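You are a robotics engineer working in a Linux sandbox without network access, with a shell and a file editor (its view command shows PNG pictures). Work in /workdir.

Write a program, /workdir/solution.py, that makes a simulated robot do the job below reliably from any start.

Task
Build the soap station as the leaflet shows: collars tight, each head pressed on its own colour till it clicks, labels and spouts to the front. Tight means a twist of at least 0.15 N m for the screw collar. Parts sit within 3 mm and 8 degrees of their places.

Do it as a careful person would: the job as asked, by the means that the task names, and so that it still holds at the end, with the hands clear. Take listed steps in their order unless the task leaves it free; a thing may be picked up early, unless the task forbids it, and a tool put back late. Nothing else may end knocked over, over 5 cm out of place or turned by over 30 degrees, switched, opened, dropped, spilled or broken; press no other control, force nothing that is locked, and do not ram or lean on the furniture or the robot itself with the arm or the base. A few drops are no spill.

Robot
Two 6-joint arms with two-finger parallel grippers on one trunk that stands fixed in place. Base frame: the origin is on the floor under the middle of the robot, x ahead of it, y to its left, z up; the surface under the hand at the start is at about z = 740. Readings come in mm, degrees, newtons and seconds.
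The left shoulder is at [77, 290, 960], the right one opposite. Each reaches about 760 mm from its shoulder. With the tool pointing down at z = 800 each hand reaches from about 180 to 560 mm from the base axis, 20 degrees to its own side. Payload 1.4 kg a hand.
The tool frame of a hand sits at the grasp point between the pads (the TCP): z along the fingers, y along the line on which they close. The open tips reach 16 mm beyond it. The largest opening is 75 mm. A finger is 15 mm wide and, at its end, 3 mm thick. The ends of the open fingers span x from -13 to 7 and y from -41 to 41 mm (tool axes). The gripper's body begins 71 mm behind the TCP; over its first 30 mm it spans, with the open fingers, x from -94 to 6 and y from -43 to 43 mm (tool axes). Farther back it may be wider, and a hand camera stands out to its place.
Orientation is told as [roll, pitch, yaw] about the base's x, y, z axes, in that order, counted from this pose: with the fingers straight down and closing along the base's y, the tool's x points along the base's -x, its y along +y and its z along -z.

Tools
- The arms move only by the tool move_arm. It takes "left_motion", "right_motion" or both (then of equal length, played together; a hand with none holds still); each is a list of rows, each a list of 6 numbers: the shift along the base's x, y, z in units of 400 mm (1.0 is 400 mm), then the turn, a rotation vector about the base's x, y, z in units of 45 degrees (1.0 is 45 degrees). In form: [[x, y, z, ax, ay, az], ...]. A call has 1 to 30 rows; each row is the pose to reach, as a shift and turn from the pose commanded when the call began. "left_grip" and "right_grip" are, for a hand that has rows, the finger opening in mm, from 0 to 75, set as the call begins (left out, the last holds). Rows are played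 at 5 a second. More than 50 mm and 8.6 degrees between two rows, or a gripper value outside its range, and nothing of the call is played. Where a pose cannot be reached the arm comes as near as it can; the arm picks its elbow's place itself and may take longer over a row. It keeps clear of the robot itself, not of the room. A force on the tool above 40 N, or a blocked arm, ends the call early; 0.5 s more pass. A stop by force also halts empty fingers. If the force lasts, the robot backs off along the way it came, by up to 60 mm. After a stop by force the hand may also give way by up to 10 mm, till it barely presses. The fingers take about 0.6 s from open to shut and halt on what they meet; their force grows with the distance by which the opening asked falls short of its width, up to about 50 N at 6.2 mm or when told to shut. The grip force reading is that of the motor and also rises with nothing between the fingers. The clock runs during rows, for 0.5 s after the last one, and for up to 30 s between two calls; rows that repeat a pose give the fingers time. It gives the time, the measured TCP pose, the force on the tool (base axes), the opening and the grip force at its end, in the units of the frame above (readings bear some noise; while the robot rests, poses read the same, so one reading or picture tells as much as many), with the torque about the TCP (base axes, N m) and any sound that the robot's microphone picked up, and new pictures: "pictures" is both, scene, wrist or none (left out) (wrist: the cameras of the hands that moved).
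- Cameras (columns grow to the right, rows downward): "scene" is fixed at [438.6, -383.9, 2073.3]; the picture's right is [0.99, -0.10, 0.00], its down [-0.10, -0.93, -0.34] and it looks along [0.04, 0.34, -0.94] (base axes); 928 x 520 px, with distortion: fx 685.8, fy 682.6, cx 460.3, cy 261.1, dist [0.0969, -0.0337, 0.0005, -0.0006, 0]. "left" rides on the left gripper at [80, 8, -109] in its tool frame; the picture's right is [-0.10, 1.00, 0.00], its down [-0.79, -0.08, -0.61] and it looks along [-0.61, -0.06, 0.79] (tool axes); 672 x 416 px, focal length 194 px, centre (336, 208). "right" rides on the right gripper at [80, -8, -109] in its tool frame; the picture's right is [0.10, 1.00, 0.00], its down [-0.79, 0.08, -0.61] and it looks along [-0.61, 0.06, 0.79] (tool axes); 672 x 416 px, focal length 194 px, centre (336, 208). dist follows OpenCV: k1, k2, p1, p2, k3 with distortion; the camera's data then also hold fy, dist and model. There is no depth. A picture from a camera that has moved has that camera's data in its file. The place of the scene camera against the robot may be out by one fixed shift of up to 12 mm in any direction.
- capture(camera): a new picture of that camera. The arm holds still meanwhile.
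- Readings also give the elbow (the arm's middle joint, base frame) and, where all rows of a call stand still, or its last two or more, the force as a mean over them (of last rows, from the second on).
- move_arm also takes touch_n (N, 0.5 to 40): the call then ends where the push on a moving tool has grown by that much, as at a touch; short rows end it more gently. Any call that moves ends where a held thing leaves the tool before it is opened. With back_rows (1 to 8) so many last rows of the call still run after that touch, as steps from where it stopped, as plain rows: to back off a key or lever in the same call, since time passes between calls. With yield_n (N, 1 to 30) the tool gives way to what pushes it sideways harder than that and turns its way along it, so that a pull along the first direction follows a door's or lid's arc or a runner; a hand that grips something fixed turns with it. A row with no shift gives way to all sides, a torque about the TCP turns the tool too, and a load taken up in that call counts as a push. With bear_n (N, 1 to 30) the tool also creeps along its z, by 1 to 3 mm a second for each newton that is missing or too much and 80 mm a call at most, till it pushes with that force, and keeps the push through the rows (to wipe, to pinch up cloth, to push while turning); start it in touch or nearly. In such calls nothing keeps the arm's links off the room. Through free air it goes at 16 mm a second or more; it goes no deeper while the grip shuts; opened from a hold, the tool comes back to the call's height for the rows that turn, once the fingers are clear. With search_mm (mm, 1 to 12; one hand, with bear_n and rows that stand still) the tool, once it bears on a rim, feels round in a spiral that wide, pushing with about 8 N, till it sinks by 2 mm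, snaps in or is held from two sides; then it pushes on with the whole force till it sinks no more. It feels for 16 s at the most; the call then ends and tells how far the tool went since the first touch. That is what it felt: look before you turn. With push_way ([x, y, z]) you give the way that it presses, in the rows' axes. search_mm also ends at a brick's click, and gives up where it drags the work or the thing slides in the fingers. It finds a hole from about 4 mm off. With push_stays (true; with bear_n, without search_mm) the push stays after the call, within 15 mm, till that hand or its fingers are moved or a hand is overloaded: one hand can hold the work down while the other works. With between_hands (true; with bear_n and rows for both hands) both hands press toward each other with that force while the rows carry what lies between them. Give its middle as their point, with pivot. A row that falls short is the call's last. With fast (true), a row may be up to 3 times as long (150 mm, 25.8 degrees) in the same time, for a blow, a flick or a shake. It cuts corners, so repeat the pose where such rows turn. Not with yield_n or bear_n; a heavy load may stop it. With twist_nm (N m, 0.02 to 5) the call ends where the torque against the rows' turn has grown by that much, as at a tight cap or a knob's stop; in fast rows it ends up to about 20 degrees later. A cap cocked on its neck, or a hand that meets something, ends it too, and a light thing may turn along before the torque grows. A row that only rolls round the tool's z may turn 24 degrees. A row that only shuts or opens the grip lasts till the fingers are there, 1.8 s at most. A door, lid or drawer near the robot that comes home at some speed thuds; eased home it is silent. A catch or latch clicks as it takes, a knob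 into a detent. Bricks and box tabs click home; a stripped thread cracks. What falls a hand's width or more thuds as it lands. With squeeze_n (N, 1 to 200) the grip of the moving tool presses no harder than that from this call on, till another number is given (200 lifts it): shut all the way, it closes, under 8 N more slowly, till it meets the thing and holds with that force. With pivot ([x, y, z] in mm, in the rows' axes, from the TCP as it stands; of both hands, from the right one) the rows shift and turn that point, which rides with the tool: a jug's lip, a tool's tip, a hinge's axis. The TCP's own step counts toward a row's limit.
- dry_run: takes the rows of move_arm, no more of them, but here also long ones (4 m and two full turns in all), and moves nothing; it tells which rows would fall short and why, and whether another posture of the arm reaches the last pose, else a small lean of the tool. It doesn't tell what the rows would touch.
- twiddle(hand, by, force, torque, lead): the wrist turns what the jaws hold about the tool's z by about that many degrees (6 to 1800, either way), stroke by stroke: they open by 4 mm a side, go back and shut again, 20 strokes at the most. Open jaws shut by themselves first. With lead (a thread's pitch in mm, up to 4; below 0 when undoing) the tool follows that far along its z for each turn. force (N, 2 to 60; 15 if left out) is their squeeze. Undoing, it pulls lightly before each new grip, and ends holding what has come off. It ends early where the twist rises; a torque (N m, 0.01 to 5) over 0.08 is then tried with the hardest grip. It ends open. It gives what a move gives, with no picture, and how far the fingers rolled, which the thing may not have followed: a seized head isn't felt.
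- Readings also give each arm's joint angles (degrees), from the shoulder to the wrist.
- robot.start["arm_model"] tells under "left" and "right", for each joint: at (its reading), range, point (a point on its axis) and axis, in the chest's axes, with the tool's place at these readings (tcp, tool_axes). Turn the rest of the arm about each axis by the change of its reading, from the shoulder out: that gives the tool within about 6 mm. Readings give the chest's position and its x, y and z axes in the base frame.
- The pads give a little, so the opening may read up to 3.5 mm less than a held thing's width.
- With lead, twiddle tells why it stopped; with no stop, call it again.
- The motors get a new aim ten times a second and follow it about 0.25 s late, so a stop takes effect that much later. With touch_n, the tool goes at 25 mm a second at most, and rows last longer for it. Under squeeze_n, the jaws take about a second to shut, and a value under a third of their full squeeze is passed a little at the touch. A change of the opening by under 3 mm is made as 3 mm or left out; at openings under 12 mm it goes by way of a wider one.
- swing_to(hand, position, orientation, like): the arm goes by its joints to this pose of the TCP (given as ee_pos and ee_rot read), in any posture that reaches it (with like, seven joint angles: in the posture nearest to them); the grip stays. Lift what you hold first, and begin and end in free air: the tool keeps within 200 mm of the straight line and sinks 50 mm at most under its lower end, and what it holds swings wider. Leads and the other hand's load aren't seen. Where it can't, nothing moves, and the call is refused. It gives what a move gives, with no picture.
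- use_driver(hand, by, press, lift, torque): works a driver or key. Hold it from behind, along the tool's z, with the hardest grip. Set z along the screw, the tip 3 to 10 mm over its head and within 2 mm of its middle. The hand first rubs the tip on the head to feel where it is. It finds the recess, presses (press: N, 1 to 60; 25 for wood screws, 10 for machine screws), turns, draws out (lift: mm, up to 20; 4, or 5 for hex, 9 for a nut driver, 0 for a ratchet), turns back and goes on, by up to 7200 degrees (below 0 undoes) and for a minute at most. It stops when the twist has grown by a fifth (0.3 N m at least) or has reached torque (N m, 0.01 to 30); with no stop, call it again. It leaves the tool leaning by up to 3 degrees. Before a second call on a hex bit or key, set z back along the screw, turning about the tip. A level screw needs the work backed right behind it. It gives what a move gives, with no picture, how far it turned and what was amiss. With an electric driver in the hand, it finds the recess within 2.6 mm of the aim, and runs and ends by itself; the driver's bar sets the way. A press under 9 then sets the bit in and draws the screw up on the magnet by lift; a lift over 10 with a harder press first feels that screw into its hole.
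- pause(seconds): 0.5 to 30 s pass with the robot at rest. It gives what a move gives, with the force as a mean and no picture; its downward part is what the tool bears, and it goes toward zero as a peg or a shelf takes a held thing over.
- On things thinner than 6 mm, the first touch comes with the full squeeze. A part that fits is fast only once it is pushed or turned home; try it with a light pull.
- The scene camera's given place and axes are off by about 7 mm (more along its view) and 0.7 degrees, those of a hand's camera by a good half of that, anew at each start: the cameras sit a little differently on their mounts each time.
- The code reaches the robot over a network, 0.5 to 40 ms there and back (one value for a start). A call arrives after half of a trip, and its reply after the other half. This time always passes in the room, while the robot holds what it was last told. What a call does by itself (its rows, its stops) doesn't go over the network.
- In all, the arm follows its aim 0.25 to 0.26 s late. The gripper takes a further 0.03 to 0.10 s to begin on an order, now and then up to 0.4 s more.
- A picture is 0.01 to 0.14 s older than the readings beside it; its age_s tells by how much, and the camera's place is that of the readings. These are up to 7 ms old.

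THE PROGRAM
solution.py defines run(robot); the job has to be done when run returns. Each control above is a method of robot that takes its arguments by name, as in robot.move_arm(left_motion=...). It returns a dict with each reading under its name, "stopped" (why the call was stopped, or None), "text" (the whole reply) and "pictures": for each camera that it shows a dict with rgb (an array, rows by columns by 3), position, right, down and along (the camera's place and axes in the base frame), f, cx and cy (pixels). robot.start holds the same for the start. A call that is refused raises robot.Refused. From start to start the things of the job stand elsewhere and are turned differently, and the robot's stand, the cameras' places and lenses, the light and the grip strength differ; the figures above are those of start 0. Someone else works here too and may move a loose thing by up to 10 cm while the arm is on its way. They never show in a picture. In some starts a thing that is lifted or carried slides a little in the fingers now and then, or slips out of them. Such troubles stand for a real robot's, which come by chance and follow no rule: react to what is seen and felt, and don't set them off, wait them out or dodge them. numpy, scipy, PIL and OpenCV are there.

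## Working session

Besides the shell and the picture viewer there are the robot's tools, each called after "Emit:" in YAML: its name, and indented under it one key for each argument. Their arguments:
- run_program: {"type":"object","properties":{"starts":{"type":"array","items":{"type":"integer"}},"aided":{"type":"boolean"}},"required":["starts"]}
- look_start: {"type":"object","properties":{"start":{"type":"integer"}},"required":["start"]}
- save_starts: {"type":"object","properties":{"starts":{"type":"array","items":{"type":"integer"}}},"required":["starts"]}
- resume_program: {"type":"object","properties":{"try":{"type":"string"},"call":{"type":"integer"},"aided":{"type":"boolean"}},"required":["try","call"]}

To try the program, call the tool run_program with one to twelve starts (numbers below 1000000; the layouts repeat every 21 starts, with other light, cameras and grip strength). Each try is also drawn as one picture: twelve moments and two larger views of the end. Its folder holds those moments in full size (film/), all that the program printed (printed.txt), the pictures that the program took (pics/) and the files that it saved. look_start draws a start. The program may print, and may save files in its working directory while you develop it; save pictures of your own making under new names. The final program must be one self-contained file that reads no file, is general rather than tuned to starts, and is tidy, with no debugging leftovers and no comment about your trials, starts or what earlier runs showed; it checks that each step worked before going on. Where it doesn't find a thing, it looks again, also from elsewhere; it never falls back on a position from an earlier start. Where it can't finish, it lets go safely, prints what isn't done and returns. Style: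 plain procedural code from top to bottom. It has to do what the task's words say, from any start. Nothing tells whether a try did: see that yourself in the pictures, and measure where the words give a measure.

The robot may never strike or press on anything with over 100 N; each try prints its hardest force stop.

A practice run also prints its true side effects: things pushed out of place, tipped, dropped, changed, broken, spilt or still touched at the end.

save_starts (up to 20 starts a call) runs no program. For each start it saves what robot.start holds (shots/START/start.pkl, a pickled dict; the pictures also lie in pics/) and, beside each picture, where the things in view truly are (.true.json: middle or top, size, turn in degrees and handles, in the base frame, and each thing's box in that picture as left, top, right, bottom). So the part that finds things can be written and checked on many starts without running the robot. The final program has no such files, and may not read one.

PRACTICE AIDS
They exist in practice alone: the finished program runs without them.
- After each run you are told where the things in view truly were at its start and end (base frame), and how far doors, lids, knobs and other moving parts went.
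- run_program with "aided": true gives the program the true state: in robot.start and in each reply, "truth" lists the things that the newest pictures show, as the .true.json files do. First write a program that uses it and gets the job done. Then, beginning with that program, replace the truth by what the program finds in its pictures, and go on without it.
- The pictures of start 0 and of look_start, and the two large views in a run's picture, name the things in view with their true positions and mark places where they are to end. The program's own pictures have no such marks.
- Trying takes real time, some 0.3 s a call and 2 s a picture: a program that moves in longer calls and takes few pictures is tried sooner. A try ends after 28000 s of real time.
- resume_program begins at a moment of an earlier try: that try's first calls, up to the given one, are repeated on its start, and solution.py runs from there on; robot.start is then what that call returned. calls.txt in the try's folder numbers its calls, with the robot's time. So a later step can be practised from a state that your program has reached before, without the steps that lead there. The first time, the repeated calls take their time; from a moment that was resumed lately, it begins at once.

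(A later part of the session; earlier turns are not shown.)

```bash
cd /workdir && cat src/10_poses.py src/20_shapes.py
```

```text
"""Build the soap station: bottles, locking bar, pump inserts, collars, pump heads.

Lengths are in mm and angles in degrees; a pose is a 4x4 matrix. Things are found by laying
models of their shapes on the hand cameras' pictures. The holder also serves as the gauge by
which the arms' readings are corrected.
"""
import itertools
import math

import cv2
import numpy as np
from scipy import ndimage
from scipy.interpolate import interp1d
from scipy.linalg import block_diag
from scipy.optimize import least_squares
from scipy.spatial import ConvexHull
from scipy.spatial.transform import Rotation

TABLE = 740.0
SIDE = {'left': 1.0, 'right': -1.0}
COLOURS = ('purple', 'orange', 'teal')

JOB = {}      # the robot and its latest reply
ARMS = {}     # for each hand: its errors, its camera's mount, its command, what it holds
THINGS = {}   # for each thing that has been found: its kind, shape and pose


class Trouble(Exception):
    """A step did not work; it may be tried again."""


class Stuck(Exception):
    """The job can't be finished."""


# ---------------------------------------------------------------- poses

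DOWN = np.diag([-1.0, 1.0, -1.0, 1.0])


def shift(x=0.0, y=0.0, z=0.0):
    T = np.eye(4)
    T[:3, 3] = x, y, z
    return T


def turn(axis, angle):
    i, j = {'x': (1, 2), 'y': (2, 0), 'z': (0, 1)}[axis]
    c, s = math.cos(math.radians(angle)), math.sin(math.radians(angle))
    T = np.eye(4)
    T[i, i], T[i, j], T[j, i], T[j, j] = c, -s, s, c
    return T


def inverse(T):
    back = np.eye(4)
    back[:3, :3] = T[:3, :3].T
    back[:3, 3] = -T[:3, :3].T @ T[:3, 3]
    return back


def twist(six):
    """The pose for a rotation vector and a shift."""
    T = shift(*six[3:])
    T[:3, :3] = cv2.Rodrigues(np.radians(np.array(six[:3], float)))[0]
    return T


def untwist(T):
    return np.r_[Rotation.from_matrix(T[:3, :3]).as_rotvec(degrees=True), T[:3, 3]]


def moved(T, points):
    return np.asarray(points, float) @ T[:3, :3].T + T[:3, 3]


def wrapped(angle, period=360.0):
    return (angle + period / 2) % period - period / 2


def heading(T):
    return math.degrees(math.atan2(T[1, 0], T[0, 0]))


def yaw_of(T):
    """Which way a tool faces, told by its closing line, which stays level however far it leans."""
    return math.degrees(math.atan2(-T[0, 1], T[1, 1]))


def slant(T):
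    """How far a pose's z is from upright."""
    return math.degrees(math.acos(np.clip(T[2, 2], -1, 1)))


def upright(T, z):
    return shift(T[0, 3], T[1, 3], z) @ turn('z', heading(T))


def raised(T, by):
    return shift(z=by) @ T


def apart(A, B):
    return float(np.linalg.norm(A[:3, 3] - B[:3, 3]))


def aim(point, yaw, lean=0.0, tilt=0.0):
    """A tool pose. Lean tips the fingers away from the camera, tilt along their closing line."""
    return shift(*point) @ turn('z', yaw) @ turn('y', -lean) @ turn('x', tilt) @ DOWN


def spread(sigmas, frame=np.eye(4)):
    """The covariance of a small twist, given its deviations in a frame with this pose."""
    R, (x, y, z) = frame[:3, :3], frame[:3, 3]
    lever = np.radians(np.array([[0, -z, y], [z, 0, -x], [-y, x, 0]]))
    carry = np.block([[R, np.zeros((3, 3))], [lever @ R, R]])
    return carry @ np.diag(np.square(sigmas)) @ carry.T


# ---------------------------------------------------------------- the arms' geometry

JOINTS_LOW = np.array([-148, -88, 14, -88, 2, -118.0])
JOINTS_HIGH = np.array([173, 118, 175, 88, 178, 118.0])
UPPER_ARM, FOREARM = 264.0, math.hypot(245, 60)


def shoulder(hand):
    return shift(60, 300 * SIDE[hand], 960)


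def forward(hand, q):
    """The tool's pose, from the shoulder, for six joint angles."""
    s = SIDE[hand]
    return (turn('z', -s * q[0]) @ shift(20) @ turn('y', q[1]) @ shift(z=UPPER_ARM) @ turn('y', q[2] - 90)
            @ shift(245, 0, 60) @ turn('y', q[3]) @ shift(74) @ turn('z', s * (q[4] - 90))
            @ turn('x', -s * q[5]) @ shift(166.3, 0, -44) @ turn('y', 90))


def backward(hand, T):
    """The joint angles for a tool pose given from the shoulder, and the reach left over."""
    s = SIDE[hand]
    wrist = T[:3, 3] - T[:3, :3] @ (44, 0, 166.3)
    azimuth = math.degrees(math.atan2(wrist[1], wrist[0]))
    local = turn('z', -azimuth) @ T
    yaw = math.degrees(math.asin(max(-1.0, min(1.0, local[1, 2]))))
    pitch = math.atan2(-local[2, 2], local[0, 2])
    out = math.hypot(wrist[0], wrist[1]) - 20 - 74 * math.cos(pitch)
    up = wrist[2] + 74 * math.sin(pitch)
    span = math.hypot(out, up)
    bend = math.acos(max(-1.0, min(1.0, (span ** 2 - UPPER_ARM ** 2 - FOREARM ** 2) / (2 * UPPER_ARM * FOREARM))))
    lift = math.atan2(out, up) - math.atan2(FOREARM * math.sin(bend), UPPER_ARM + FOREARM * math.cos(bend))
    lift, elbow, pitch = map(math.degrees, (lift, bend + math.atan2(60, 245), pitch))
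    rest = turn('z', -yaw) @ turn('y', -pitch) @ local
    roll = math.degrees(math.atan2(rest[2, 1], rest[1, 1]))
    q = np.array([-s * azimuth, lift, elbow, pitch - lift - elbow + 90, 90 + s * yaw, -s * roll])
    return q, UPPER_ARM + FOREARM - span


def true_pose(hand, q, errors):
    """Where the tool truly is. The errors are those of the joints, the shoulder and the tool."""
    return shoulder(hand) @ twist(errors[6:12]) @ forward(hand, q + errors[:6]) @ twist(errors[12:])


def set_errors(hand, errors):
    ARMS[hand].update(errors=errors, from_room=inverse(shoulder(hand) @ twist(errors[6:12])),
                      from_tool=inverse(twist(errors[12:])))


def joints_for(hand, T):
    """The joint readings at which the tool truly has this pose, and the reach left over."""
    arm = ARMS[hand]
    q, spare = backward(hand, arm['from_room'] @ T @ arm['from_tool'])
    return q - arm['errors'][:6], spare


def leeway(hand, T):
    """How well a pose is within the arm's range, as read and in truth: the least margin, in mm or degrees."""
    q, spare = joints_for(hand, T)
    true_q, true_spare = backward(hand, inverse(shoulder(hand)) @ T)
    return min(spare, true_spare + 4, (q - JOINTS_LOW).min(), (JOINTS_HIGH - q).min(),
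               (true_q - JOINTS_LOW)[3:].min() + 1, (JOINTS_HIGH - true_q)[3:].min() + 1)


def read_pose(hand):
    reply = JOB['reply']
    roll, pitch, yaw = reply[hand + '_ee_rot']
    return aim(reply[hand + '_ee_pos'], yaw, -pitch, roll)


def read_joints(hand):
    return backward(hand, inverse(shoulder(hand)) @ read_pose(hand))[0]


def tool(hand):
    return true_pose(hand, read_joints(hand), ARMS[hand]['errors'])
# ---------------------------------------------------------------- shapes

FLOOR = 12.0          # the holder's floor above the table
PITCH = 75.0          # from one pocket to the next
NECK_TOP = 118.0      # above a bottle's foot
BAR_HOLE = 14.3
BAR_SEAT = 102.0      # the posts' shoulders above the table


def solid(corners, paint, step=3.0, holes=()):
    """A convex solid with points along its edges and the normals of the faces that meet there.

    Holes, as (x, radius), go right through it along z.
    """
    corners = np.array(corners, float)
    hull = ConvexHull(corners)
    samples = []
    for face, (triangle, neighbours) in enumerate(zip(hull.simplices, hull.neighbors)):
        for k, other in enumerate(neighbours):
            first, second = hull.equations[face, :3], hull.equations[other, :3]
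            if other > face and first @ second < 0.9999:
                a, b = corners[np.delete(triangle, k)]
                length = np.linalg.norm(b - a)
                count = max(1, round(length / step))
                samples += [np.r_[a + (b - a) * (i + 0.5) / count, (b - a) / length, first, second, length / count]
                            for i in range(count)]
    for (x, radius), (z, up) in itertools.product(holes, ((corners[:, 2].min(), -1), (corners[:, 2].max(), 1))):
        count = round(radius * 5)
        for c, s in ((math.cos(a), math.sin(a)) for a in np.arange(count) * 2 * math.pi / count):
            samples.append(np.r_[x + radius * c, radius * s, z, -s, c, 0, 0, 0, up, -c, -s, 0, 2 * math.pi / 5])
    samples = np.array(samples)
    middle = (corners.min(0) + corners.max(0)) / 2
    return dict(paint=paint, holes=holes, corners=corners[hull.vertices], planes=np.unique(hull.equations.round(6), axis=0),
                middle=middle, radius=np.linalg.norm(corners - middle, axis=1).max(), points=samples[:, :3],
                tangents=samples[:, 3:6], first=samples[:, 6:9], second=samples[:, 9:12], lengths=samples[:, 12])


def box(xs, ys, zs, paint):
    return solid(list(itertools.product(xs, ys, zs)), paint)


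def lathe(profile, paint, x=0.0, y=0.0, sides=20):
    """A round solid from (radius, height) pairs."""
    widen = 2 / (1 + math.cos(math.pi / sides))
    return solid([(x + widen * r * math.cos(a), y + widen * r * math.sin(a), z) for r, z in profile
                  for a in np.arange(sides) * 2 * math.pi / sides], paint, 2.0)


def disc(radius, z, paint, x=0.0):
    return lathe([(radius, z), (radius, z + 0.1)], paint, x)


def holder_shape():
    """The front, with the name plates, is towards -y."""
    shape = [box((-136.5, 136.5), (-42.8, 42.8), (FLOOR - 0.3, FLOOR), 'steel')]
    wall = [(25.2, FLOOR), (29.5, FLOOR), (29.5, FLOOR + 24.1), (25.2, FLOOR + 21.6)]
    for x, colour in zip((-PITCH, 0, PITCH), COLOURS):
        for yaw in (0, 90, 180, 270):
            shape.append(solid(moved(shift(x) @ turn('z', yaw), [(u, s * u, z) for u, z in wall for s in (-1, 1)]),
                               'black'))
        shape.append(box((x - 23.3, x + 23.3), (-29.8, -29.5), (FLOOR + 1.5, FLOOR + 18), colour))
    for x in (-122, 122):
        shape.append(lathe([(7, FLOOR), (7, BAR_SEAT)], 'post', x))
        shape.append(lathe([(4, BAR_SEAT), (4, 116.3), (2, 118.3)], 'post', x))
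    return shape


def bottle_shape(colour):
    """The label is towards -y."""
    corner = [(20.7 + 3 * math.cos(a) - inset, 20.7 + 3 * math.sin(a) - inset, z) for a in np.radians([0, 45, 90])
              for z, inset in ((0, 1.5), (2, 0), (87.5, 0), (89.5, 1.5))]
    return [solid(np.vstack([moved(turn('z', yaw), corner) for yaw in (0, 90, 180, 270)]), colour),
            lathe([(12, 89.5), (12, NECK_TOP + 0.3)], colour), disc(8.5, NECK_TOP + 0.3, 'hole'),
            box((-19.5, 19.5), (-23.9, -23.7), (33, 77), 'label')]


def insert_shape():
    """Heights count from the underside of the flange."""
    return [lathe([(11.9, 0), (11.9, 2)], 'white'), lathe([(6.35, 2), (6.35, 18)], 'white'),
            lathe([(3.25, 18), (3.25, 31.4)], 'white'), lathe([(2.7, -31), (7, -26.5), (7, 0)], 'white'),
            lathe([(2.7, -95), (2.7, -31)], 'white')]


def collar_shape():
    return [lathe([(16.5, 0), (16.5, 17), (15.7, 18)], 'chrome'), disc(15.7, 18, 'mirror'), disc(7.3, 18.1, 'bore'),
            disc(12.8, -0.1, 'bore')]


def head_shape(colour):
    """The spout is towards -y."""
    return [lathe([(11.1, 0.2), (11.1, 10.2)], colour), lathe([(13.2, 10.2), (13.2, 16.5), (12.2, 17.5)], colour),
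            box((-3.8, 3.8), (-39.7, 0), (12.4, 16.7), colour), disc(3.6, 0.1, 'hole')]


def bar_shape():
    return [solid(list(itertools.product((-135, 135), (-20.8, 20.8), (0, 10.9))), 'black',
                  holes=[(x, BAR_HOLE) for x in (-PITCH, 0, PITCH)])]


def rest_shape():
    return [box((-106, 106), (-6, 6), (0, 12), 'wood')] + [box((x - 6, x + 6), (-30, 30), (0, 12), 'wood')
                                                           for x in (-100, 100)]


def block_shape():
    return [box((-90, 90), (-27.5, 27.5), (0, 100), 'wood')]


def leaflet_shape():
    """It leans back, towards +y, from its lower edge."""
    return [box((-210, 210), (0, 30), (0, 3), 'paper'),
            solid([(x, y, z) for x in (-210, 210) for y, z in ((0, 0), (135, 265), (135, 0))], 'label', 9)]


def stand_shape():
    return [box((-62, 163), (-433, 433), (790, 858), 'black')]


# The room that each kind takes up, as upright prisms with rounded corners:
# x, y, half length, half width, corner radius, bottom, top.
BULK = dict(
    holder=[(0, 0, 137, 43, 0, 0, FLOOR), (0, 0, 105, 30, 0, 0, 37),
            (-122, 0, 7, 7, 7, 0, BAR_SEAT), (122, 0, 7, 7, 7, 0, BAR_SEAT),
            (-122, 0, 4, 4, 4, 0, 119), (122, 0, 4, 4, 4, 0, 119)],
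    bottle=[(0, 0, 24, 24, 3, 0, 89.5), (0, 0, 12, 12, 12, 0, NECK_TOP)],
    bar=[(0, 0, 135, 21, 0, 0, 11)],
    rest=[(0, 0, 106, 6, 0, 0, 12), (-100, 0, 6, 30, 0, 0, 12), (100, 0, 6, 30, 0, 0, 12)],
    block=[(0, 0, 90, 27.5, 0, 0, 100)],
    leaflet=[(0, z / 2 + 50, 220, 60, 0, z, z + 45) for z in range(0, 270, 45)],
    stand=[(50, 0, 112, 432, 0, 790, 858), (60, 300, 50, 50, 50, 850, 1010), (60, -300, 50, 50, 50, 850, 1010)],
    insert=[(0, 0, 12, 12, 12, 0, 2), (0, 0, 6.5, 6.5, 6.5, -95, 18.5), (0, 0, 3.5, 3.5, 3.5, 0, 31.5)],
    collar=[(0, 0, 16.5, 16.5, 16.5, 0, 18)],
    head=[(0, 0, 13.5, 13.5, 13.5, 0, 18), (0, -20, 4, 20, 0, 12, 17)])

# A finger from its tip back, as (z, least x, thickness); its flat side is at x = 7.5.
FINGER = ((17, -7, 2.5), (-13, -28, 6.5), (-54, -88, 24), (-71, -92, 24))

# The fingers' outlines as the left hand's camera sees them, in the tool's axes with the jaws shut.
FINGER_OUTLINES = {
    -1: [(-27.2, -23.7, -61.7), (7.3, -23.9, -61.6), (7.6, -23.5, -54), (7.6, -6.4, -13.4), (7.3, -2.1, 11.6),
         (5.5, -1.4, 18.5), (-6.7, -0.3, 15.2), (-50.7, -2.7, -34.6)],
    1: [(-42, 1, -25.2), (-7.1, -0.7, 14.6), (3.6, 0.1, 18), (6.7, 1.4, 14.3), (7.4, 6, -13.5),
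        (7.1, 21.6, -50.1), (4.6, 23.5, -68.5), (-37.3, 24.8, -67.5)]}


def finger_shape(side, grown=0.0):
    return [solid([(x, side * y, z + grown) for z, back, thick in pair for x in (back - grown, 7.5 + grown)
                   for y in (-grown, thick + grown)], 'hand') for pair in zip(FINGER, FINGER[1:])]


def corners_of(shape):
    return np.vstack([piece['corners'] for piece in shape])


def skin(shape, step):
    """Points all over the solids of a shape, about a step apart."""
    points = []
    for piece in shape:
        for a, b, c in piece['corners'][ConvexHull(piece['corners']).simplices]:
            n = int(max(np.linalg.norm(b - a), np.linalg.norm(c - a), np.linalg.norm(c - b)) / step * 2) + 1
            points += [a + (b - a) * i / n + (c - a) * j / n for i in range(n + 1) for j in range(n + 1 - i)]
    points = np.vstack([corners_of(shape), points])
    return points[np.unique(np.round(points / step), axis=0, return_index=True)[1]]


PALM = [box((-94, 8), (-45, 45), (-101, -66), 'hand'), lathe([(31, -240), (31, -101)], 'hand', -44, 0, 10)]
FINGER_MASKS = {side: finger_shape(side, 1.2) for side in (-1, 1)}
FINGER_SKINS = {side: np.vstack([skin(finger_shape(side)[:1], 4), skin(finger_shape(side)[1:], 9)]) for side in (-1, 1)}
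PALM_SKINS = {hand: skin(PALM + [box((-15, 75), (3 * s, 13 * s), (-131, -117), 'hand'),
                                 box((73, 100), (-5 * s, 21 * s), (-131, -103), 'hand')], 13)
              for hand, s in SIDE.items()}


def add_thing(name, kind, pose=None, colour=None):
    """Note a thing. Its pose is None while it is not known. It may sit on a base; its seat is its pose there."""
    shapes = dict(holder=holder_shape, bottle=bottle_shape, bar=bar_shape, rest=rest_shape, block=block_shape,
                  insert=insert_shape, collar=collar_shape, head=head_shape, leaflet=leaflet_shape, stand=stand_shape)
    shape = shapes[kind](colour) if colour else shapes[kind]()
    size = np.linalg.norm(corners_of(shape), axis=1).max()
    THINGS[name] = dict(name=name, kind=kind, colour=colour, shape=shape, size=size, pose=pose, last=pose,
                        skin=skin(shape, 9), hand=None, base=None, seat=None, seen=False, votes=0, tried=[])
    return THINGS[name]


def group(base):
    """A thing and all that sits on it, each with its pose on the base."""
    return [(base, np.eye(4))] + [(thing, thing['seat']) for thing in THINGS.values() if thing['base'] == base['name']]


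def set_pose(base, pose):
    for thing, seat in group(base):
        thing['pose'] = None if pose is None else pose @ seat
        thing['last'] = thing['last'] if pose is None else thing['pose']


def set_seat(thing, base, seat):
    thing.update(base=base['name'], seat=seat)
    set_pose(base, base['pose'])
```

```bash
cd /workdir && cat src/60_plan.py src/70_job.py
```

```text
# ---------------------------------------------------------------- choosing a grip

LEANS = (0, 10, -10, 20, -20, 30, -30, 40, -40, 50, 60, 70, 78, 85)
LIFT = dict(bottle=70, bar=45, insert=108, collar=35, head=35)      # straight up from where it is taken
HOVER = dict(bottle=36, bar=42, insert=104, collar=60, head=40)     # where it is lined up, above its seat
ENTRY = dict(bottle=27, bar=31, insert=32, collar=32, head=13)      # just short of the narrow part of the way
SHORT = dict(bottle=0, bar=12, insert=0, collar=10, head=0)         # where it is let go


def lifted(T, by):
    """A pose raised straight up or, close to the robot's stand, up and away from it."""
    return shift(0.8 * by * (T[0, 3] < 215), 0, by) @ T


def grip_at(point, yaw, lean, width, cost=0.0, floor=None, skew=0, tilt=0, depth=8.0):
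    """A way to take a thing: the tool's pose on it before the fingers shut, and once they hold it.

    The fingertips reach past the point by the depth; with a floor, they come down to that height.
    Fingers that shut askew turn the thing square to them.
    """
    T = shift(*point) @ turn('x', tilt) @ aim((0, 0, 0), yaw, lean) @ shift(z=depth - 16)
    if floor is not None:
        T = raised(T, floor - moved(T, [(-7, 0, 17), (7.5, 0, 17)])[:, 2].min())
    return dict(pose=shift(*point) @ turn('z', skew) @ inverse(shift(*point)) @ T, held=T, width=width, skew=skew, tilt=tilt,
                opening=min(75.0, width + 16 + abs(skew) * 0.6),
                cost=cost + 0.1 * abs(lean) + 0.8 * abs(skew) + 0.8 * abs(tilt))


def grips_at_rest(rest, point, yaws, width, floor):
    """Ways to take a thing that rests otherwise than upright. The point and the floor are told from the table."""
    return [dict(grip, pose=inverse(rest) @ grip['pose'], held=inverse(rest) @ grip['held'])
            for grip in (grip_at(point, yaw, lean, width, 0, floor, depth=5) for yaw in yaws for lean in LEANS[:10])]


def grips(kind):
    """The ways to take a thing, in its own axes.

    A head that is upside down is taken above its disc; one that lies on its side, from its back to the tip of its spout.
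    """
    around, origin = range(0, 360, 15), (0, 0, 0)
    if kind == 'bottle':
        return ([grip_at((0, 0, 68), yaw, lean, 48) for yaw in range(0, 360, 90) for lean in LEANS]
                + [grip_at(origin, yaw, lean, 24, 5, 93.5) for yaw in around for lean in LEANS])
    if kind == 'bar':
        return [grip_at((x, 0, 0), yaw, lean, 42, abs(x) / 3 + 10 * (floor > 0), floor, skew, tilt)
                for x in (0, -25, 25) for yaw in (0, 180) for skew in (0, -10, 10, -18, 18, -26, 26)
                for lean in (0, 15, -15, 30, -30, 38, 45, 50) for floor, tilt in ((-5, 0), (3, 0), (0.5, -16), (0.5, 16))]
    if kind == 'insert':
        return ([grip_at(origin, yaw, lean, 13, 0, 4.5) for yaw in range(0, 360, 10) for lean in LEANS]
                + [grip_at(origin, yaw, 85, 13, 20, 4.5, depth=3.5) for yaw in range(0, 360, 10)])
    _, upside_down, *sides = RESTS[kind]
    if kind == 'collar':
        return ([grip_at(origin, yaw, lean, 33, 0, 4.5) for yaw in around for lean in LEANS[:11]]
                + grips_at_rest(upside_down, origin, around, 33, 4.5))
    return ([grip_at(origin, yaw, lean, 27, abs(wrapped(yaw - 90, 180)) / 15, 4.5) for yaw in around
             for lean in LEANS[:11] if abs(wrapped(yaw - 90, 180)) <= 45]
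            + grips_at_rest(upside_down, origin, around, 23, 10)
            + [grip for rest in sides for grip in grips_at_rest(rest, (moved(rest, (0, 0, 14.5))[0], -13, 0), (0, 180), 52.5, 3)])


def suits(thing, pose, grip):
    """Whether a grip is meant for a thing that rests like this: it does not come from below, and it closes level."""
    T = pose @ grip['held']
    return T[2, 2] < 0 and (abs(T[2, 1]) < 0.2 or thing['kind'] == 'bar')


def reach_cost(hand, T, lift):
    least = min(leeway(hand, T), leeway(hand, lifted(T, lift)))
    return 0.02 * max(0, 22 - least) ** 2 if least > 0.5 else math.inf


def room_cost(hand, thing, pose, grasp, lift, opening):
    """How cramped the hand is on a thing at this pose, and on the way up."""
    points, *higher = (moved(lifted(pose @ grasp, up), hand_points(hand, opening)) for up in (0, lift / 2, lift))
    palm = points[:len(PALM_SKINS[hand])]
    least = min(palm[:, 2].min() - TABLE - 5, gap_to(palm, pose, BULK[thing['kind']]),
                *(clearance(some, [thing['name']]) for some in (points, *higher)))
    if least < 2.5 or points[:, 2].min() < TABLE + 2.5 or gap_to(points, pose, BULK[thing['kind']]) < 1.5:
        return math.inf
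    return 0.15 * max(0, 12 - least) ** 2


def grip_cost(hand, thing, pose, grip, use):
    """How awkward a grip is to 'take', to 'leave' or to 'fit' a thing at this pose; infinite if it can't be used."""
    kind = thing['kind']
    low, high = (SHORT[kind], HOVER[kind]) if use == 'fit' else (0, LIFT[kind])
    grasp, opening = (grip['pose'], grip['opening']) if use == 'take' else (grip['held'], grip['width'] + 10)
    cost = reach_cost(hand, raised(pose @ grasp, low), high - low)
    if cost < math.inf:
        cost += room_cost(hand, thing, raised(pose, low), grasp, high - low, opening)
    if cost < math.inf and use == 'take' and grip['skew']:
        turned = moved(pose @ grasp @ inverse(grip['held']), thing['skin'])
        cost += math.inf if clearance(turned, [thing['name'], 'rest']) < 8 else 0
    if cost < math.inf and use == 'take' and kind == 'bar':   # the shut fingers must not catch a bottle below it
        least = clearance(moved(pose @ grip['held'], hand_points(hand, grip['width'])), ['bar', 'rest'])
        cost += math.inf if least < 3 else 2 * max(0, 8 - least) ** 2
    if kind == 'bar' and use == 'fit':   # it lies askew in a tilted hand, and hides the holder from one that leans far
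        cost += 3 * abs(grip['tilt']) + 1.5 * max(0, slant(grasp @ DOWN) - 28)
    return cost


def goals_like(thing, goal):
    """The poses in which a thing is as good as at this goal."""
    period = dict(bar=180, insert=10, collar=15).get(thing['kind'], 360)
    return [goal @ turn('z', yaw) for yaw in range(0, 360, period)]


def grips_for(thing, poses):
    """(hand, number) for the grips that suit a thing at all of these poses."""
    return [(hand, number) for number, grip in enumerate(GRIPS[thing['kind']])
            if all(suits(thing, pose, grip) for pose in poses) for hand in SIDE]


def best_grips(options):
    return list(dict.fromkeys(option[1:3] for option in options))[:100]


def usable(thing, poses, use, among=None):
    """(cost, hand, number of the grip, pose) for the grips that work on a thing at any of these poses, best first.

    The choice may be narrowed to some (hand, number) pairs. A grip that is like one tried before counts as worse.
    """
    found, costs = [], {}
    for (hand, number), pose in itertools.product(grips_for(thing, poses[:1]) if among is None else among, poses):
        grip = GRIPS[thing['kind']][number]
        T = pose @ grip['pose' if use == 'take' else 'held']
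        key = hand, grip['width'], (np.round(T, 3) + 0.0).tobytes()
        if key not in costs:
            costs[key] = grip_cost(hand, thing, pose, grip, use) + 4 * sum(
                hand == other and np.linalg.norm(untwist(inverse(T) @ tried)[:3]) < 25 for other, tried in thing['tried'])
        if costs[key] < math.inf:
            found.append((costs[key] + grip['cost'] / 2, hand, number, pose))
    return sorted(found, key=lambda item: item[0])


def carries(thing, takes, puts):
    """The plans that join a way of taking a thing to a way of putting it, best first."""
    ends = {}
    for cost, hand, number, goal in puts:
        ends.setdefault((hand, number), []).append((cost, goal))
    plans = [dict(cost=cost + more + np.linalg.norm(untwist(inverse(start) @ goal)[:3]) / 400, hand=hand, number=number,
                  grip=GRIPS[thing['kind']][number], start=start, goal=goal)
             for cost, hand, number, start in takes for more, goal in ends.get((hand, number), ())]
    return sorted(plans, key=lambda plan: plan['cost'])


def can_approach(hand, thing, T, opening):
    """Whether there is a way to a tool pose on a thing. Near the robot's own body, the robot is asked."""
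    way = route(hand, tool(hand), lifted(T, LIFT[thing['kind']]), opening)
    near = gap_to(moved(T, hand_points(hand, opening)), np.eye(4), BULK['stand']) < 60
    return way is not None and not (near and meets_body(hand, way + [T]))


def has_way(thing, plan):
    hand, kind, grip = plan['hand'], thing['kind'], plan['grip']
    T = plan['start'] @ grip['pose']
    if not can_approach(hand, thing, T, grip['opening']):
        return False
    thing['hand'] = hand
    way = route(hand, lifted(T, LIFT[kind]), raised(plan['goal'] @ grip['held'], HOVER[kind]),
                grip['width'], moved(inverse(grip['held']), thing['skin']), kind in ('bottle', 'bar'))
    thing['hand'] = None
    return way is not None


def first_with_way(thing, plans):
    """The first of these plans that can be carried out, trying each tool pose once and only so many."""
    failed = []
    for plan in plans:
        T = plan['start'] @ plan['grip']['pose']
        if len(failed) < 12 and not any(np.allclose(T, other, atol=0.01) for other in failed):
            if has_way(thing, plan):
                return plan
            failed.append(T)
    return None


def free_spots(thing, rest):
    """For each of a few places where a thing can be set down to rest in this way, the poses that it may have there.

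    They lie among the other things, and so on the table. The bar is laid on the bottles' necks, between its holes.
    """
    if thing['kind'] == 'bar':
        return [[THINGS['holder']['pose'] @ shift(x, 0, FLOOR + NECK_TOP) @ turn('z', yaw)
                 for x in (-PITCH / 2, PITCH / 2) for yaw in (0, 180)]]
    known = np.array([other['last'][:2, 3] for other in THINGS.values() if other['kind'] not in ('stand', 'leaflet')])
    sides = ConvexHull(np.vstack([known, JOB['places']])).equations
    spots = []
    for x, y in itertools.product(range(260, 640, 20), range(-440, 441, 20)):
        if (sides @ (x, y, 1)).max() < 10:
            room = min(gap_to(np.array([(x, y, TABLE + z) for z in (5, 110)]), other['pose'], BULK[other['kind']])
                       for other in THINGS.values() if other is not thing and other['pose'] is not None)
            spots.append((min(room, 110) - abs(math.hypot(x - 60, abs(y) - 300) - 380) / 8, x, y))
    chosen = []
    for _, x, y in sorted(spots, reverse=True):
        if all(math.dist((x, y), other) > 90 for other in chosen):
            chosen.append((x, y))
    return [[pose for pose in (shift(x, y, TABLE) @ turn('z', yaw) @ rest for yaw in range(0, 360, 30))
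             if clearance(moved(pose, thing['skin']), [thing['name']]) > 15] for x, y in chosen[:6]]


def plan_relay(thing, takes, puts, rest):
    """The best plan for setting a thing down such that it can then be carried to its goal, or None."""
    best = None
    for poses in free_spots(thing, rest):
        retakes, leaves = usable(thing, poses, 'take', best_grips(puts)), usable(thing, poses, 'leave', best_grips(takes))
        onward = {id(plan['start']): plan['cost'] for plan in carries(thing, retakes, puts)[::-1]}
        plans = [dict(plan, cost=plan['cost'] + onward[id(plan['goal'])], relay=True)
                 for plan in carries(thing, takes, leaves) if id(plan['goal']) in onward]
        plan = first_with_way(thing, sorted(plans, key=lambda plan: plan['cost']))
        if plan and (best is None or plan['cost'] < best['cost']):
            best = plan
        if best and best['cost'] < takes[0][0] + puts[0][0] + 6:
            break
    return best


def plan_righting(thing):
    """How to give a collar or a head a quarter turn towards upright, or else to bring it to where that can be done."""
    pose, rests, puts = thing['pose'], RESTS[thing['kind']], []
    starts = goals_like(thing, pose) if slant(pose) > 135 else [pose]
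    for rest in rests:
        if abs(slant(pose) - slant(rest) - 90) < 45:
            puts += usable(thing, sum(free_spots(thing, rest), []), 'leave', grips_for(thing, [pose, rest]))
    puts.sort(key=lambda option: option[0])
    plan = first_with_way(thing, carries(thing, usable(thing, starts, 'take', best_grips(puts)), puts))
    if plan is None and puts:
        return plan_relay(thing, usable(thing, [pose], 'take'), puts, max(rests, key=lambda rest: rest[2, :3] @ pose[2, :3]))
    return plan and dict(plan, relay=True)


def plan_carry(thing, goal):
    """How to bring a thing to its goal: straight there or, where that is awkward, first to a better place."""
    if thing['kind'] in ('collar', 'head') and slant(thing['pose']) > 45:
        return plan_righting(thing)
    takes, puts = usable(thing, [thing['pose']], 'take'), usable(thing, goals_like(thing, goal), 'fit')
    if not takes or not puts:
        return None
    plan = first_with_way(thing, carries(thing, takes, puts))
    needed = plan is None or front_in_doubt(thing)
    if needed or (plan['cost'] > takes[0][0] + puts[0][0] + 15 and thing['kind'] != 'insert'):
        relay = plan_relay(thing, takes, puts, RESTS[thing['kind']][0])
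        if relay and (needed or relay['cost'] + 8 < plan['cost']):
            return relay
    return plan


GRIPS = {kind: grips(kind) for kind in LIFT}
# ---------------------------------------------------------------- taking and putting

SQUEEZE = dict(bottle=25, bar=50, insert=30, collar=35, head=50)
SEATS = dict(bottle=FLOOR, bar=BAR_SEAT, insert=FLOOR + NECK_TOP, collar=118.0, head=152.0)
LOWEST = dict(bottle=-1, bar=3, insert=-1, collar=8, head=0)           # how far a part is lowered, above its seat
FAR_ENOUGH = dict(bottle=8, bar=14, insert=12, collar=22, head=5)      # held back above this, it has not gone in
LOOSE = dict(collar=6.0, head=2.0)                                     # how high it rests until it is fastened


def lost(thing):
    """Forget where a thing is, with all that sits on it, and give the trouble to raise."""
    set_pose(THINGS[thing['base'] or thing['name']], None)
    return Trouble(f"the {thing['name']} is no longer where it was")


def take_stock(view, point):
    """Make sure that the things near a point have not been moved."""
    for thing in on_the_table():
        if math.dist(thing['pose'][:2, 3], point[:2]) < thing['size'] + 130 and is_gone(view, thing):
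            raise lost(thing)


def check_label(view, thing):
    """Make sure that a view agrees with where a bottle's label is taken to be."""
    votes = front_votes(thing, view)
    if votes[0] < votes.max() - 0.5:
        thing.update(base=None, seat=None, seen=True, votes=0)
        make_sure_of_front(thing, [view])
        raise Trouble(f"the label of the {thing['name']} is on another side")


def see_loose(view, thing, pose, doubt, slide=0):
    """Correct the pose of a thing that is to be taken. Gives the pose and the doubt that is left.
< truncated lines 282-453 >
...           if thing['kind'] in ('bottle', 'collar') and abs(place[0, 3] - seat[0, 3]) < 10]
    if not stack:
        return station @ seat
    return fit_things(view, stack, station @ seat, spread((0.2, 0.2, 0.5, 0.6, 0.6, 0.1)), sway=(0, 0))['pose']


def viewpoints(hand, goal):
    """From where a seat is looked at, as shifts of the held part from its goal; the last is straight above it.

    The bar hides the holder unless it is held aside, and a hand that leans far has to draw back to see it.
    """
    arm = ARMS[hand]
    kind, T = THINGS[arm['held']]['kind'], goal @ arm['grasp']
    if kind == 'bar':
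        return [shift(*goal[:3, 1] * aside) @ shift(z=height) for aside, height in ((-40, 42), (40, 42), (0, 35))
                if not aside or leeway(hand, shift(*goal[:3, 1] * aside) @ raised(T, height)) > 2]
    if kind != 'insert':
        return [shift(z=HOVER[kind])]
    points, first = np.vstack([hand_points(hand, 13), load_points(hand)]), shift(z=HOVER[kind])
    for back in range(30, 151, 30):
        farther = shift(*-T[:2, 2] * back, HOVER[kind] + 5)
        if in_sight(hand, first @ T, moved(goal, (0, 0, -12))) or leeway(hand, farther @ T) < 3:
            break
        first = farther if clearance(moved(farther @ T, points)) > 8 else first
    return [first, shift(z=45)]


def line_up(hand, seat):
    """Bring the held part over its seat by what the camera shows. Gives the pose that it is to have."""
    arm = ARMS[hand]
    kind = THINGS[arm['held']]['kind']
    station, doubt, goal = None, None, THINGS['holder']['pose'] @ seat
    for offset in viewpoints(hand, goal):
        if station is None:
            travel(hand, offset @ goal @ arm['grasp'])
        else:
            glide(hand, raised(goal @ arm['grasp'], HOVER[kind]))
            if kind == 'insert':
                goal = feel_in(hand, goal @ arm['grasp'], 97, 81) @ goal
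            glide(hand, offset @ goal @ arm['grasp'])
        view = look(hand)
        see_held(view)
        station, doubt = see_station(view, station, doubt)
        goal = station @ seat if kind == 'bar' else see_place(view, station, seat)
    glide(hand, offset @ goal @ arm['grasp'])
    return goal


def note_in_place(thing, seat):
    """Take a part to be in its seat, as yet unchecked and unfastened."""
    thing.update(hand=None, seen=False, fast=thing['kind'] not in LOOSE, clicked=False, turned=0, tried=[])
    set_seat(thing, THINGS['holder'], raised(seat, LOOSE.get(thing['kind'], 0)))


def put(hand, seat):
    """Lower the held part into or onto its place and let it go. If it is held back, try a little to each side."""
    arm = ARMS[hand]
    thing = THINGS[arm['held']]
    kind = thing['kind']
    for offset in ((0, 0), (2, 0), (-2, 0), (0, 0), (0, 2), (0, -2)):
        goal = line_up(hand, seat)
        if kind == 'bar':
            work_in(hand, goal @ arm['grasp'])
        elif kind == 'insert':
            feel_in(hand, goal @ arm['grasp'], ENTRY[kind], LOWEST[kind])
        else:
            goal = beside(goal @ arm['grasp'], *offset) @ goal
            lower(hand, goal @ arm['grasp'], ENTRY[kind], LOWEST[kind])
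        see_held(look(hand))
        ends = [(x, 0, 0) for x in ((-122, 122) if kind == 'bar' else (0,))]
        if moved(inverse(goal) @ tool(hand) @ inverse(arm['grasp']), ends)[:, 2].max() < FAR_ENOUGH[kind]:
            note_in_place(thing, seat)
            let_go(hand, 70 if kind == 'bottle' else 50)
            return
        glide(hand, raised(goal @ arm['grasp'], HOVER[kind]))
    raise Trouble(f"the {thing['name']} does not go in")


def see_seated(view, thing, seat):
    """Where a seat is for this hand, and the turn and shift by which the part on it is off; None if that doesn't show."""
    goal = see_station(view)[0] @ seat
    tip = 1 if thing['kind'] in LOOSE else 2
    result = fit_thing(view, thing, spread((tip, tip, 5, 1, 1, 6)), goal @ inverse(seat) @ thing['seat'], sway=(0, 0), slide=12)
    return goal, untwist(inverse(goal) @ result['pose']) if result['share'] > 0.33 else None


def check(thing, seat):
    """Make sure that a part sits in its place, as far down as it should by now; if not, note where it is."""
    holder, hand, last = THINGS['holder'], min(SIDE, key=lambda hand: apart(tool(hand), thing['pose'])), None
    for view in itertools.chain([look(hand)], views_of(thing['pose'][:3, 3], count=3)):
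        error = see_seated(view, thing, seat)[1]
        if error is None:
            continue
        last, room = error, 3 if thing['fast'] else 3 + 3 * LOOSE[thing['kind']]
        if (np.abs(error[:2]).max() < 6 and np.hypot(*error[3:5]) < 3 and -4 < error[5] < room
                and (abs(error[2]) < 5 or not thing['fast'] or thing['kind'] in ('insert', 'collar'))):
            if thing['kind'] == 'bottle':
                check_label(view, thing)
            thing['seen'] = True
            return
    if thing['clicked'] or thing['turned']:
        thing.update(seen=True, fast=False)
    else:
        thing.update(base=None, seat=None, seen=True)
        set_pose(thing, None if last is None else holder['pose'] @ seat @ twist(last))
    raise Trouble(f"the {thing['name']} does not sit right")


# ---------------------------------------------------------------- fastening

def collar_grip(pose, yaw, lean):
    return shift(*pose[:3, 3]) @ grip_at((0, 0, 0), yaw, lean, 33, 0, 4.5)['pose']


def plan_strokes(thing):
    """The hand, the lean and the first and last yaw for the longest clockwise strokes on a collar."""
    best = None
    for hand, lean in itertools.product(SIDE, (0, 10, 20, 30, 40)):
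        yaws = as_polar(hand, thing['pose'])[0] + np.arange(100, -101, -5)
        points = hand_points(hand, 45)
        poses = [collar_grip(raised(thing['pose'], -LOOSE['collar']), yaw, lean) for yaw in yaws]
        fine = [min(leeway(hand, T), leeway(hand, raised(T, 50))) > 6 and clearance(moved(T, points), [thing['name']]) > 3.5
                for T in poses]
        runs, count = ndimage.label(fine)
        for part in (yaws[runs == number + 1] for number in range(count)):
            merit = np.ptp(part) - 1.5 * lean - apart(tool(hand), thing['pose']) / 15
            if np.ptp(part) >= 30 and (best is None or merit > best[0]):
                best = merit, hand, lean, part[0], part[-1]
    if best is None:
        raise Stuck(f"the {thing['name']} can't be turned")
    return best[1:]


def tighten(thing, seat):
    """Screw a collar down, stroke by stroke, until the twist has risen well above what is asked."""
    def twist_now():
        return JOB['reply'][hand + '_torque'][2]

    hand, lean, first, last = plan_strokes(thing)
    travel(hand, raised(collar_grip(thing['pose'], first, lean), 42), 45)
    goal, error = see_seated(look(hand), thing, seat)
    pose = goal @ shift(*np.clip(thing['seat'][:3, 3] - seat[:3, 3] if error is None else error[3:], (-2, -2, 0), (2, 2, 8)))
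    descend(hand, collar_grip(pose, first, lean), 9)
    levels = []
    while thing['turned'] < 1800:
        shut(hand, thing, dict(width=33, opening=45), 50)
        yaw, careful = first, 0
        while yaw > last:
            step = min(4 if careful else 40, yaw - last)
            pose[2, 3] = max(goal[2, 3], pose[2, 3] - step * 3 / 360)
            poses = [raised(collar_grip(pose, yaw - step * share, lean), -3) for share in np.linspace(0, 1, int(step / 8) + 2)[1:]]
            stopped = play(hand, poses, may_stop=True, **({} if careful else dict(twist_nm=0.22)))
            reached = yaw + wrapped(as_polar(hand, tool(hand))[[0, 3]].sum() - yaw) if stopped else yaw - step
            thing['turned'], yaw = thing['turned'] + max(yaw - reached, 1), reached
            level = np.median(levels) if levels else 0.0
            if careful and twist_now() > level + 0.33:
                nudge(hand, collar_grip(pose, yaw + 6, lean))
                let_go(hand, 50)
                thing.update(seen=False, fast=True)
                set_seat(thing, THINGS['holder'], seat)
                return
            if stopped or twist_now() > level + 0.2:
                careful = 6
            elif not careful:
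                levels.append(twist_now())
            careful = max(0, careful - 1)
        play(hand, [], grip=45, rest=4)
        play(hand, [collar_grip(pose, yaw, lean) for yaw in np.linspace(last, first, int((first - last) / 8) + 2)])
    thing.update(base=None, seat=None)
    raise Trouble(f"the {thing['name']} does not get tight")


def push_down(hand, T):
    """Push down from a pose, ever harder, until there is a click. Tells whether there was one.

    A head does not click while it sits askew, so under a hard push it is rocked to and fro.
    """
    idle, push = JOB['reply'][hand + '_contact_force'][2], 0
    for depth in range(3, 70, 3):
        for rock in (0, 3, 6, 9, 3, -3, -6, -9, -3) if idle + push > 30 else (0,):
            rocked = T @ shift(z=8) @ turn('y', rock) @ shift(z=-8)
            stopped = nudge(hand, braced(hand, raised(rocked, -depth), push), may_stop=True)
            if 'snap' in str(JOB['reply'].get('heard')):
                return True
            if stopped or np.linalg.norm(shortfall(hand, rocked)[3:5]) > 14:
                return False
        push = JOB['reply'][hand + '_contact_force'][2] - idle
        push = push + 2 if push > 4 else 0
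    return False


def press(thing, seat):
    """Take hold of a head on its stem, turn its spout to the front and push until it clicks."""
    options = usable(thing, [thing['pose']], 'take')
    if not options:
        raise Stuck(f"the {thing['name']} can't be pressed")
    _, hand, number, _ = options[0]
    grip = GRIPS['head'][number]
    thing['tried'].append((hand, thing['pose'] @ grip['pose']))
    travel(hand, raised(thing['pose'] @ grip['pose'], LIFT['head']), grip['opening'])
    goal, error = see_seated(look(hand), thing, seat)
    if error is None:
        thing['seen'] = False
        raise Trouble(f"the {thing['name']} does not show on its stem")
    goal = goal @ shift(*error[3:])
    descend(hand, goal @ turn('z', error[2]) @ grip['pose'], 9)
    shut(hand, thing, grip, SQUEEZE['head'])
    T = goal @ grip['pose']
    nudge(hand, T)
    thing['clicked'] = thing['clicked'] or push_down(hand, T)
    glide(hand, raised(T, -3), 6)
    let_go(hand, 50)
    if not thing['clicked']:
        raise Trouble(f"the {thing['name']} does not click")
    thing.update(seen=False, fast=True)
    set_seat(thing, THINGS['holder'], seat)


# ---------------------------------------------------------------- the job

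def empty_hands():
    """Put back what a hand still holds, and open fingers that are shut on something that stays."""
    for hand, arm in ARMS.items():
        if arm['held'] and not holds(hand):
            raise dropped(hand)
        if arm['held']:
            set_down(hand, THINGS[arm['held']]['pose'])
        elif arm['shut']:
            let_go(hand, 50)


def back_off():
    """Take empty hands straight up from between the things."""
    for hand, arm in ARMS.items():
        T = tool(hand)
        rises = [rise for rise in (60, 40, 20) if leeway(hand, lifted(T, rise)) > 0 and T[2, 3] + rise < TABLE + 230]
        if rises and not arm['held'] and not arm['shut']:
            glide(hand, lifted(T, rises[0]), may_stop=True)


def recover(kind, seat, bumped):
    """Empty the hands, and look round after a bump or a loss. A part let go right over its seat may well have gone in."""
    empty_hands()
    for thing in on_the_table():
        if (thing['kind'] == kind and not thing['seen']
                and math.dist(thing['last'][:2, 3], (THINGS['holder']['last'] @ seat)[:2, 3]) < 15):
            note_in_place(thing, seat)
    if bumped or any(thing['pose'] is None for thing in on_the_table()):
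        look_round()


def bring(kind, colour, seat):
    """Carry the handiest fitting part to a seat on the holder, or first to a better place on the table."""
    holder = THINGS['holder']
    plans = [(plan_carry(thing, holder['pose'] @ seat), thing) for thing in THINGS.values()
             if thing['kind'] == kind and thing['base'] != 'holder' and thing['colour'] in (None, colour)]
    if not any(plan for plan, _ in plans):
        raise Trouble(f'no {kind} for the {colour} pocket can be brought')
    plan, thing = min((item for item in plans if item[0]), key=lambda item: item[0]['cost'] + 8 * ('relay' in item[0]))
    thing['pose'] = plan['start']
    take(plan['hand'], thing, plan['grip'])
    if 'relay' not in plan:
        put(plan['hand'], inverse(holder['pose']) @ plan['goal'])
        return
    set_down(plan['hand'], plan['goal'])
    if front_in_doubt(thing):
        make_sure_of_front(thing, [look(plan['hand'])])


def fit_part(kind, colour, x):
    """Bring, check and fasten one part, and deal with what goes wrong on the way. Tells whether it is done."""
    seat, troubles, bumped = shift(x, 0, SEATS[kind]), 0, False
    for step in range(14):
        try:
            recover(kind, seat, bumped)
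            bumped = False
            thing = next((thing for thing, place in group(THINGS['holder'])
                          if thing['kind'] == kind and abs(place[0, 3] - x) < 1), None)
            if thing is None:
                bring(kind, colour, seat)
            elif not thing['seen']:
                check(thing, upright(thing['seat'], SEATS[kind]))
            elif not thing['fast']:
                (tighten if kind == 'collar' else press)(thing, upright(thing['seat'], SEATS[kind]))
            else:
                return True
        except Trouble as trouble:
            print(f'Trouble: {trouble}')
            troubles, bumped = troubles + 1, bool(JOB['reply']['stopped'])
            back_off()
            if troubles == 4:
                break
    return False


def assemble():
    """Do the leaflet's steps in their order, the farthest pocket first. At the end of a step its parts are gone over again."""
    pockets = sorted(zip(COLOURS, (-PITCH, 0, PITCH)),
                     key=lambda pocket: -np.linalg.norm(moved(THINGS['holder']['pose'], (pocket[1], 0, 0))))
    for kind in SEATS:
        places = [('middle', 0)] if kind == 'bar' else pockets
        for colour, x in places:
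            fit_part(kind, colour, x)
        for thing, _ in group(THINGS['holder']):
            thing['seen'] = thing['seen'] and thing['kind'] != kind
        left = [colour for colour, x in places if not fit_part(kind, colour, x)]
        if left:
            raise Stuck(f'the {kind} for the {left[0]} pocket could not be fitted')


def run(robot):
    begin(robot)
    try:
        survey()
        assemble()
    except (Trouble, Stuck) as reason:
        print(f'Not done: {reason}, and the steps after it are left')
    for step in (empty_hands, lambda: park('left'), lambda: park('right')):
        try:
            step()
        except Trouble as trouble:
            print(f'Not done: {trouble}')
```

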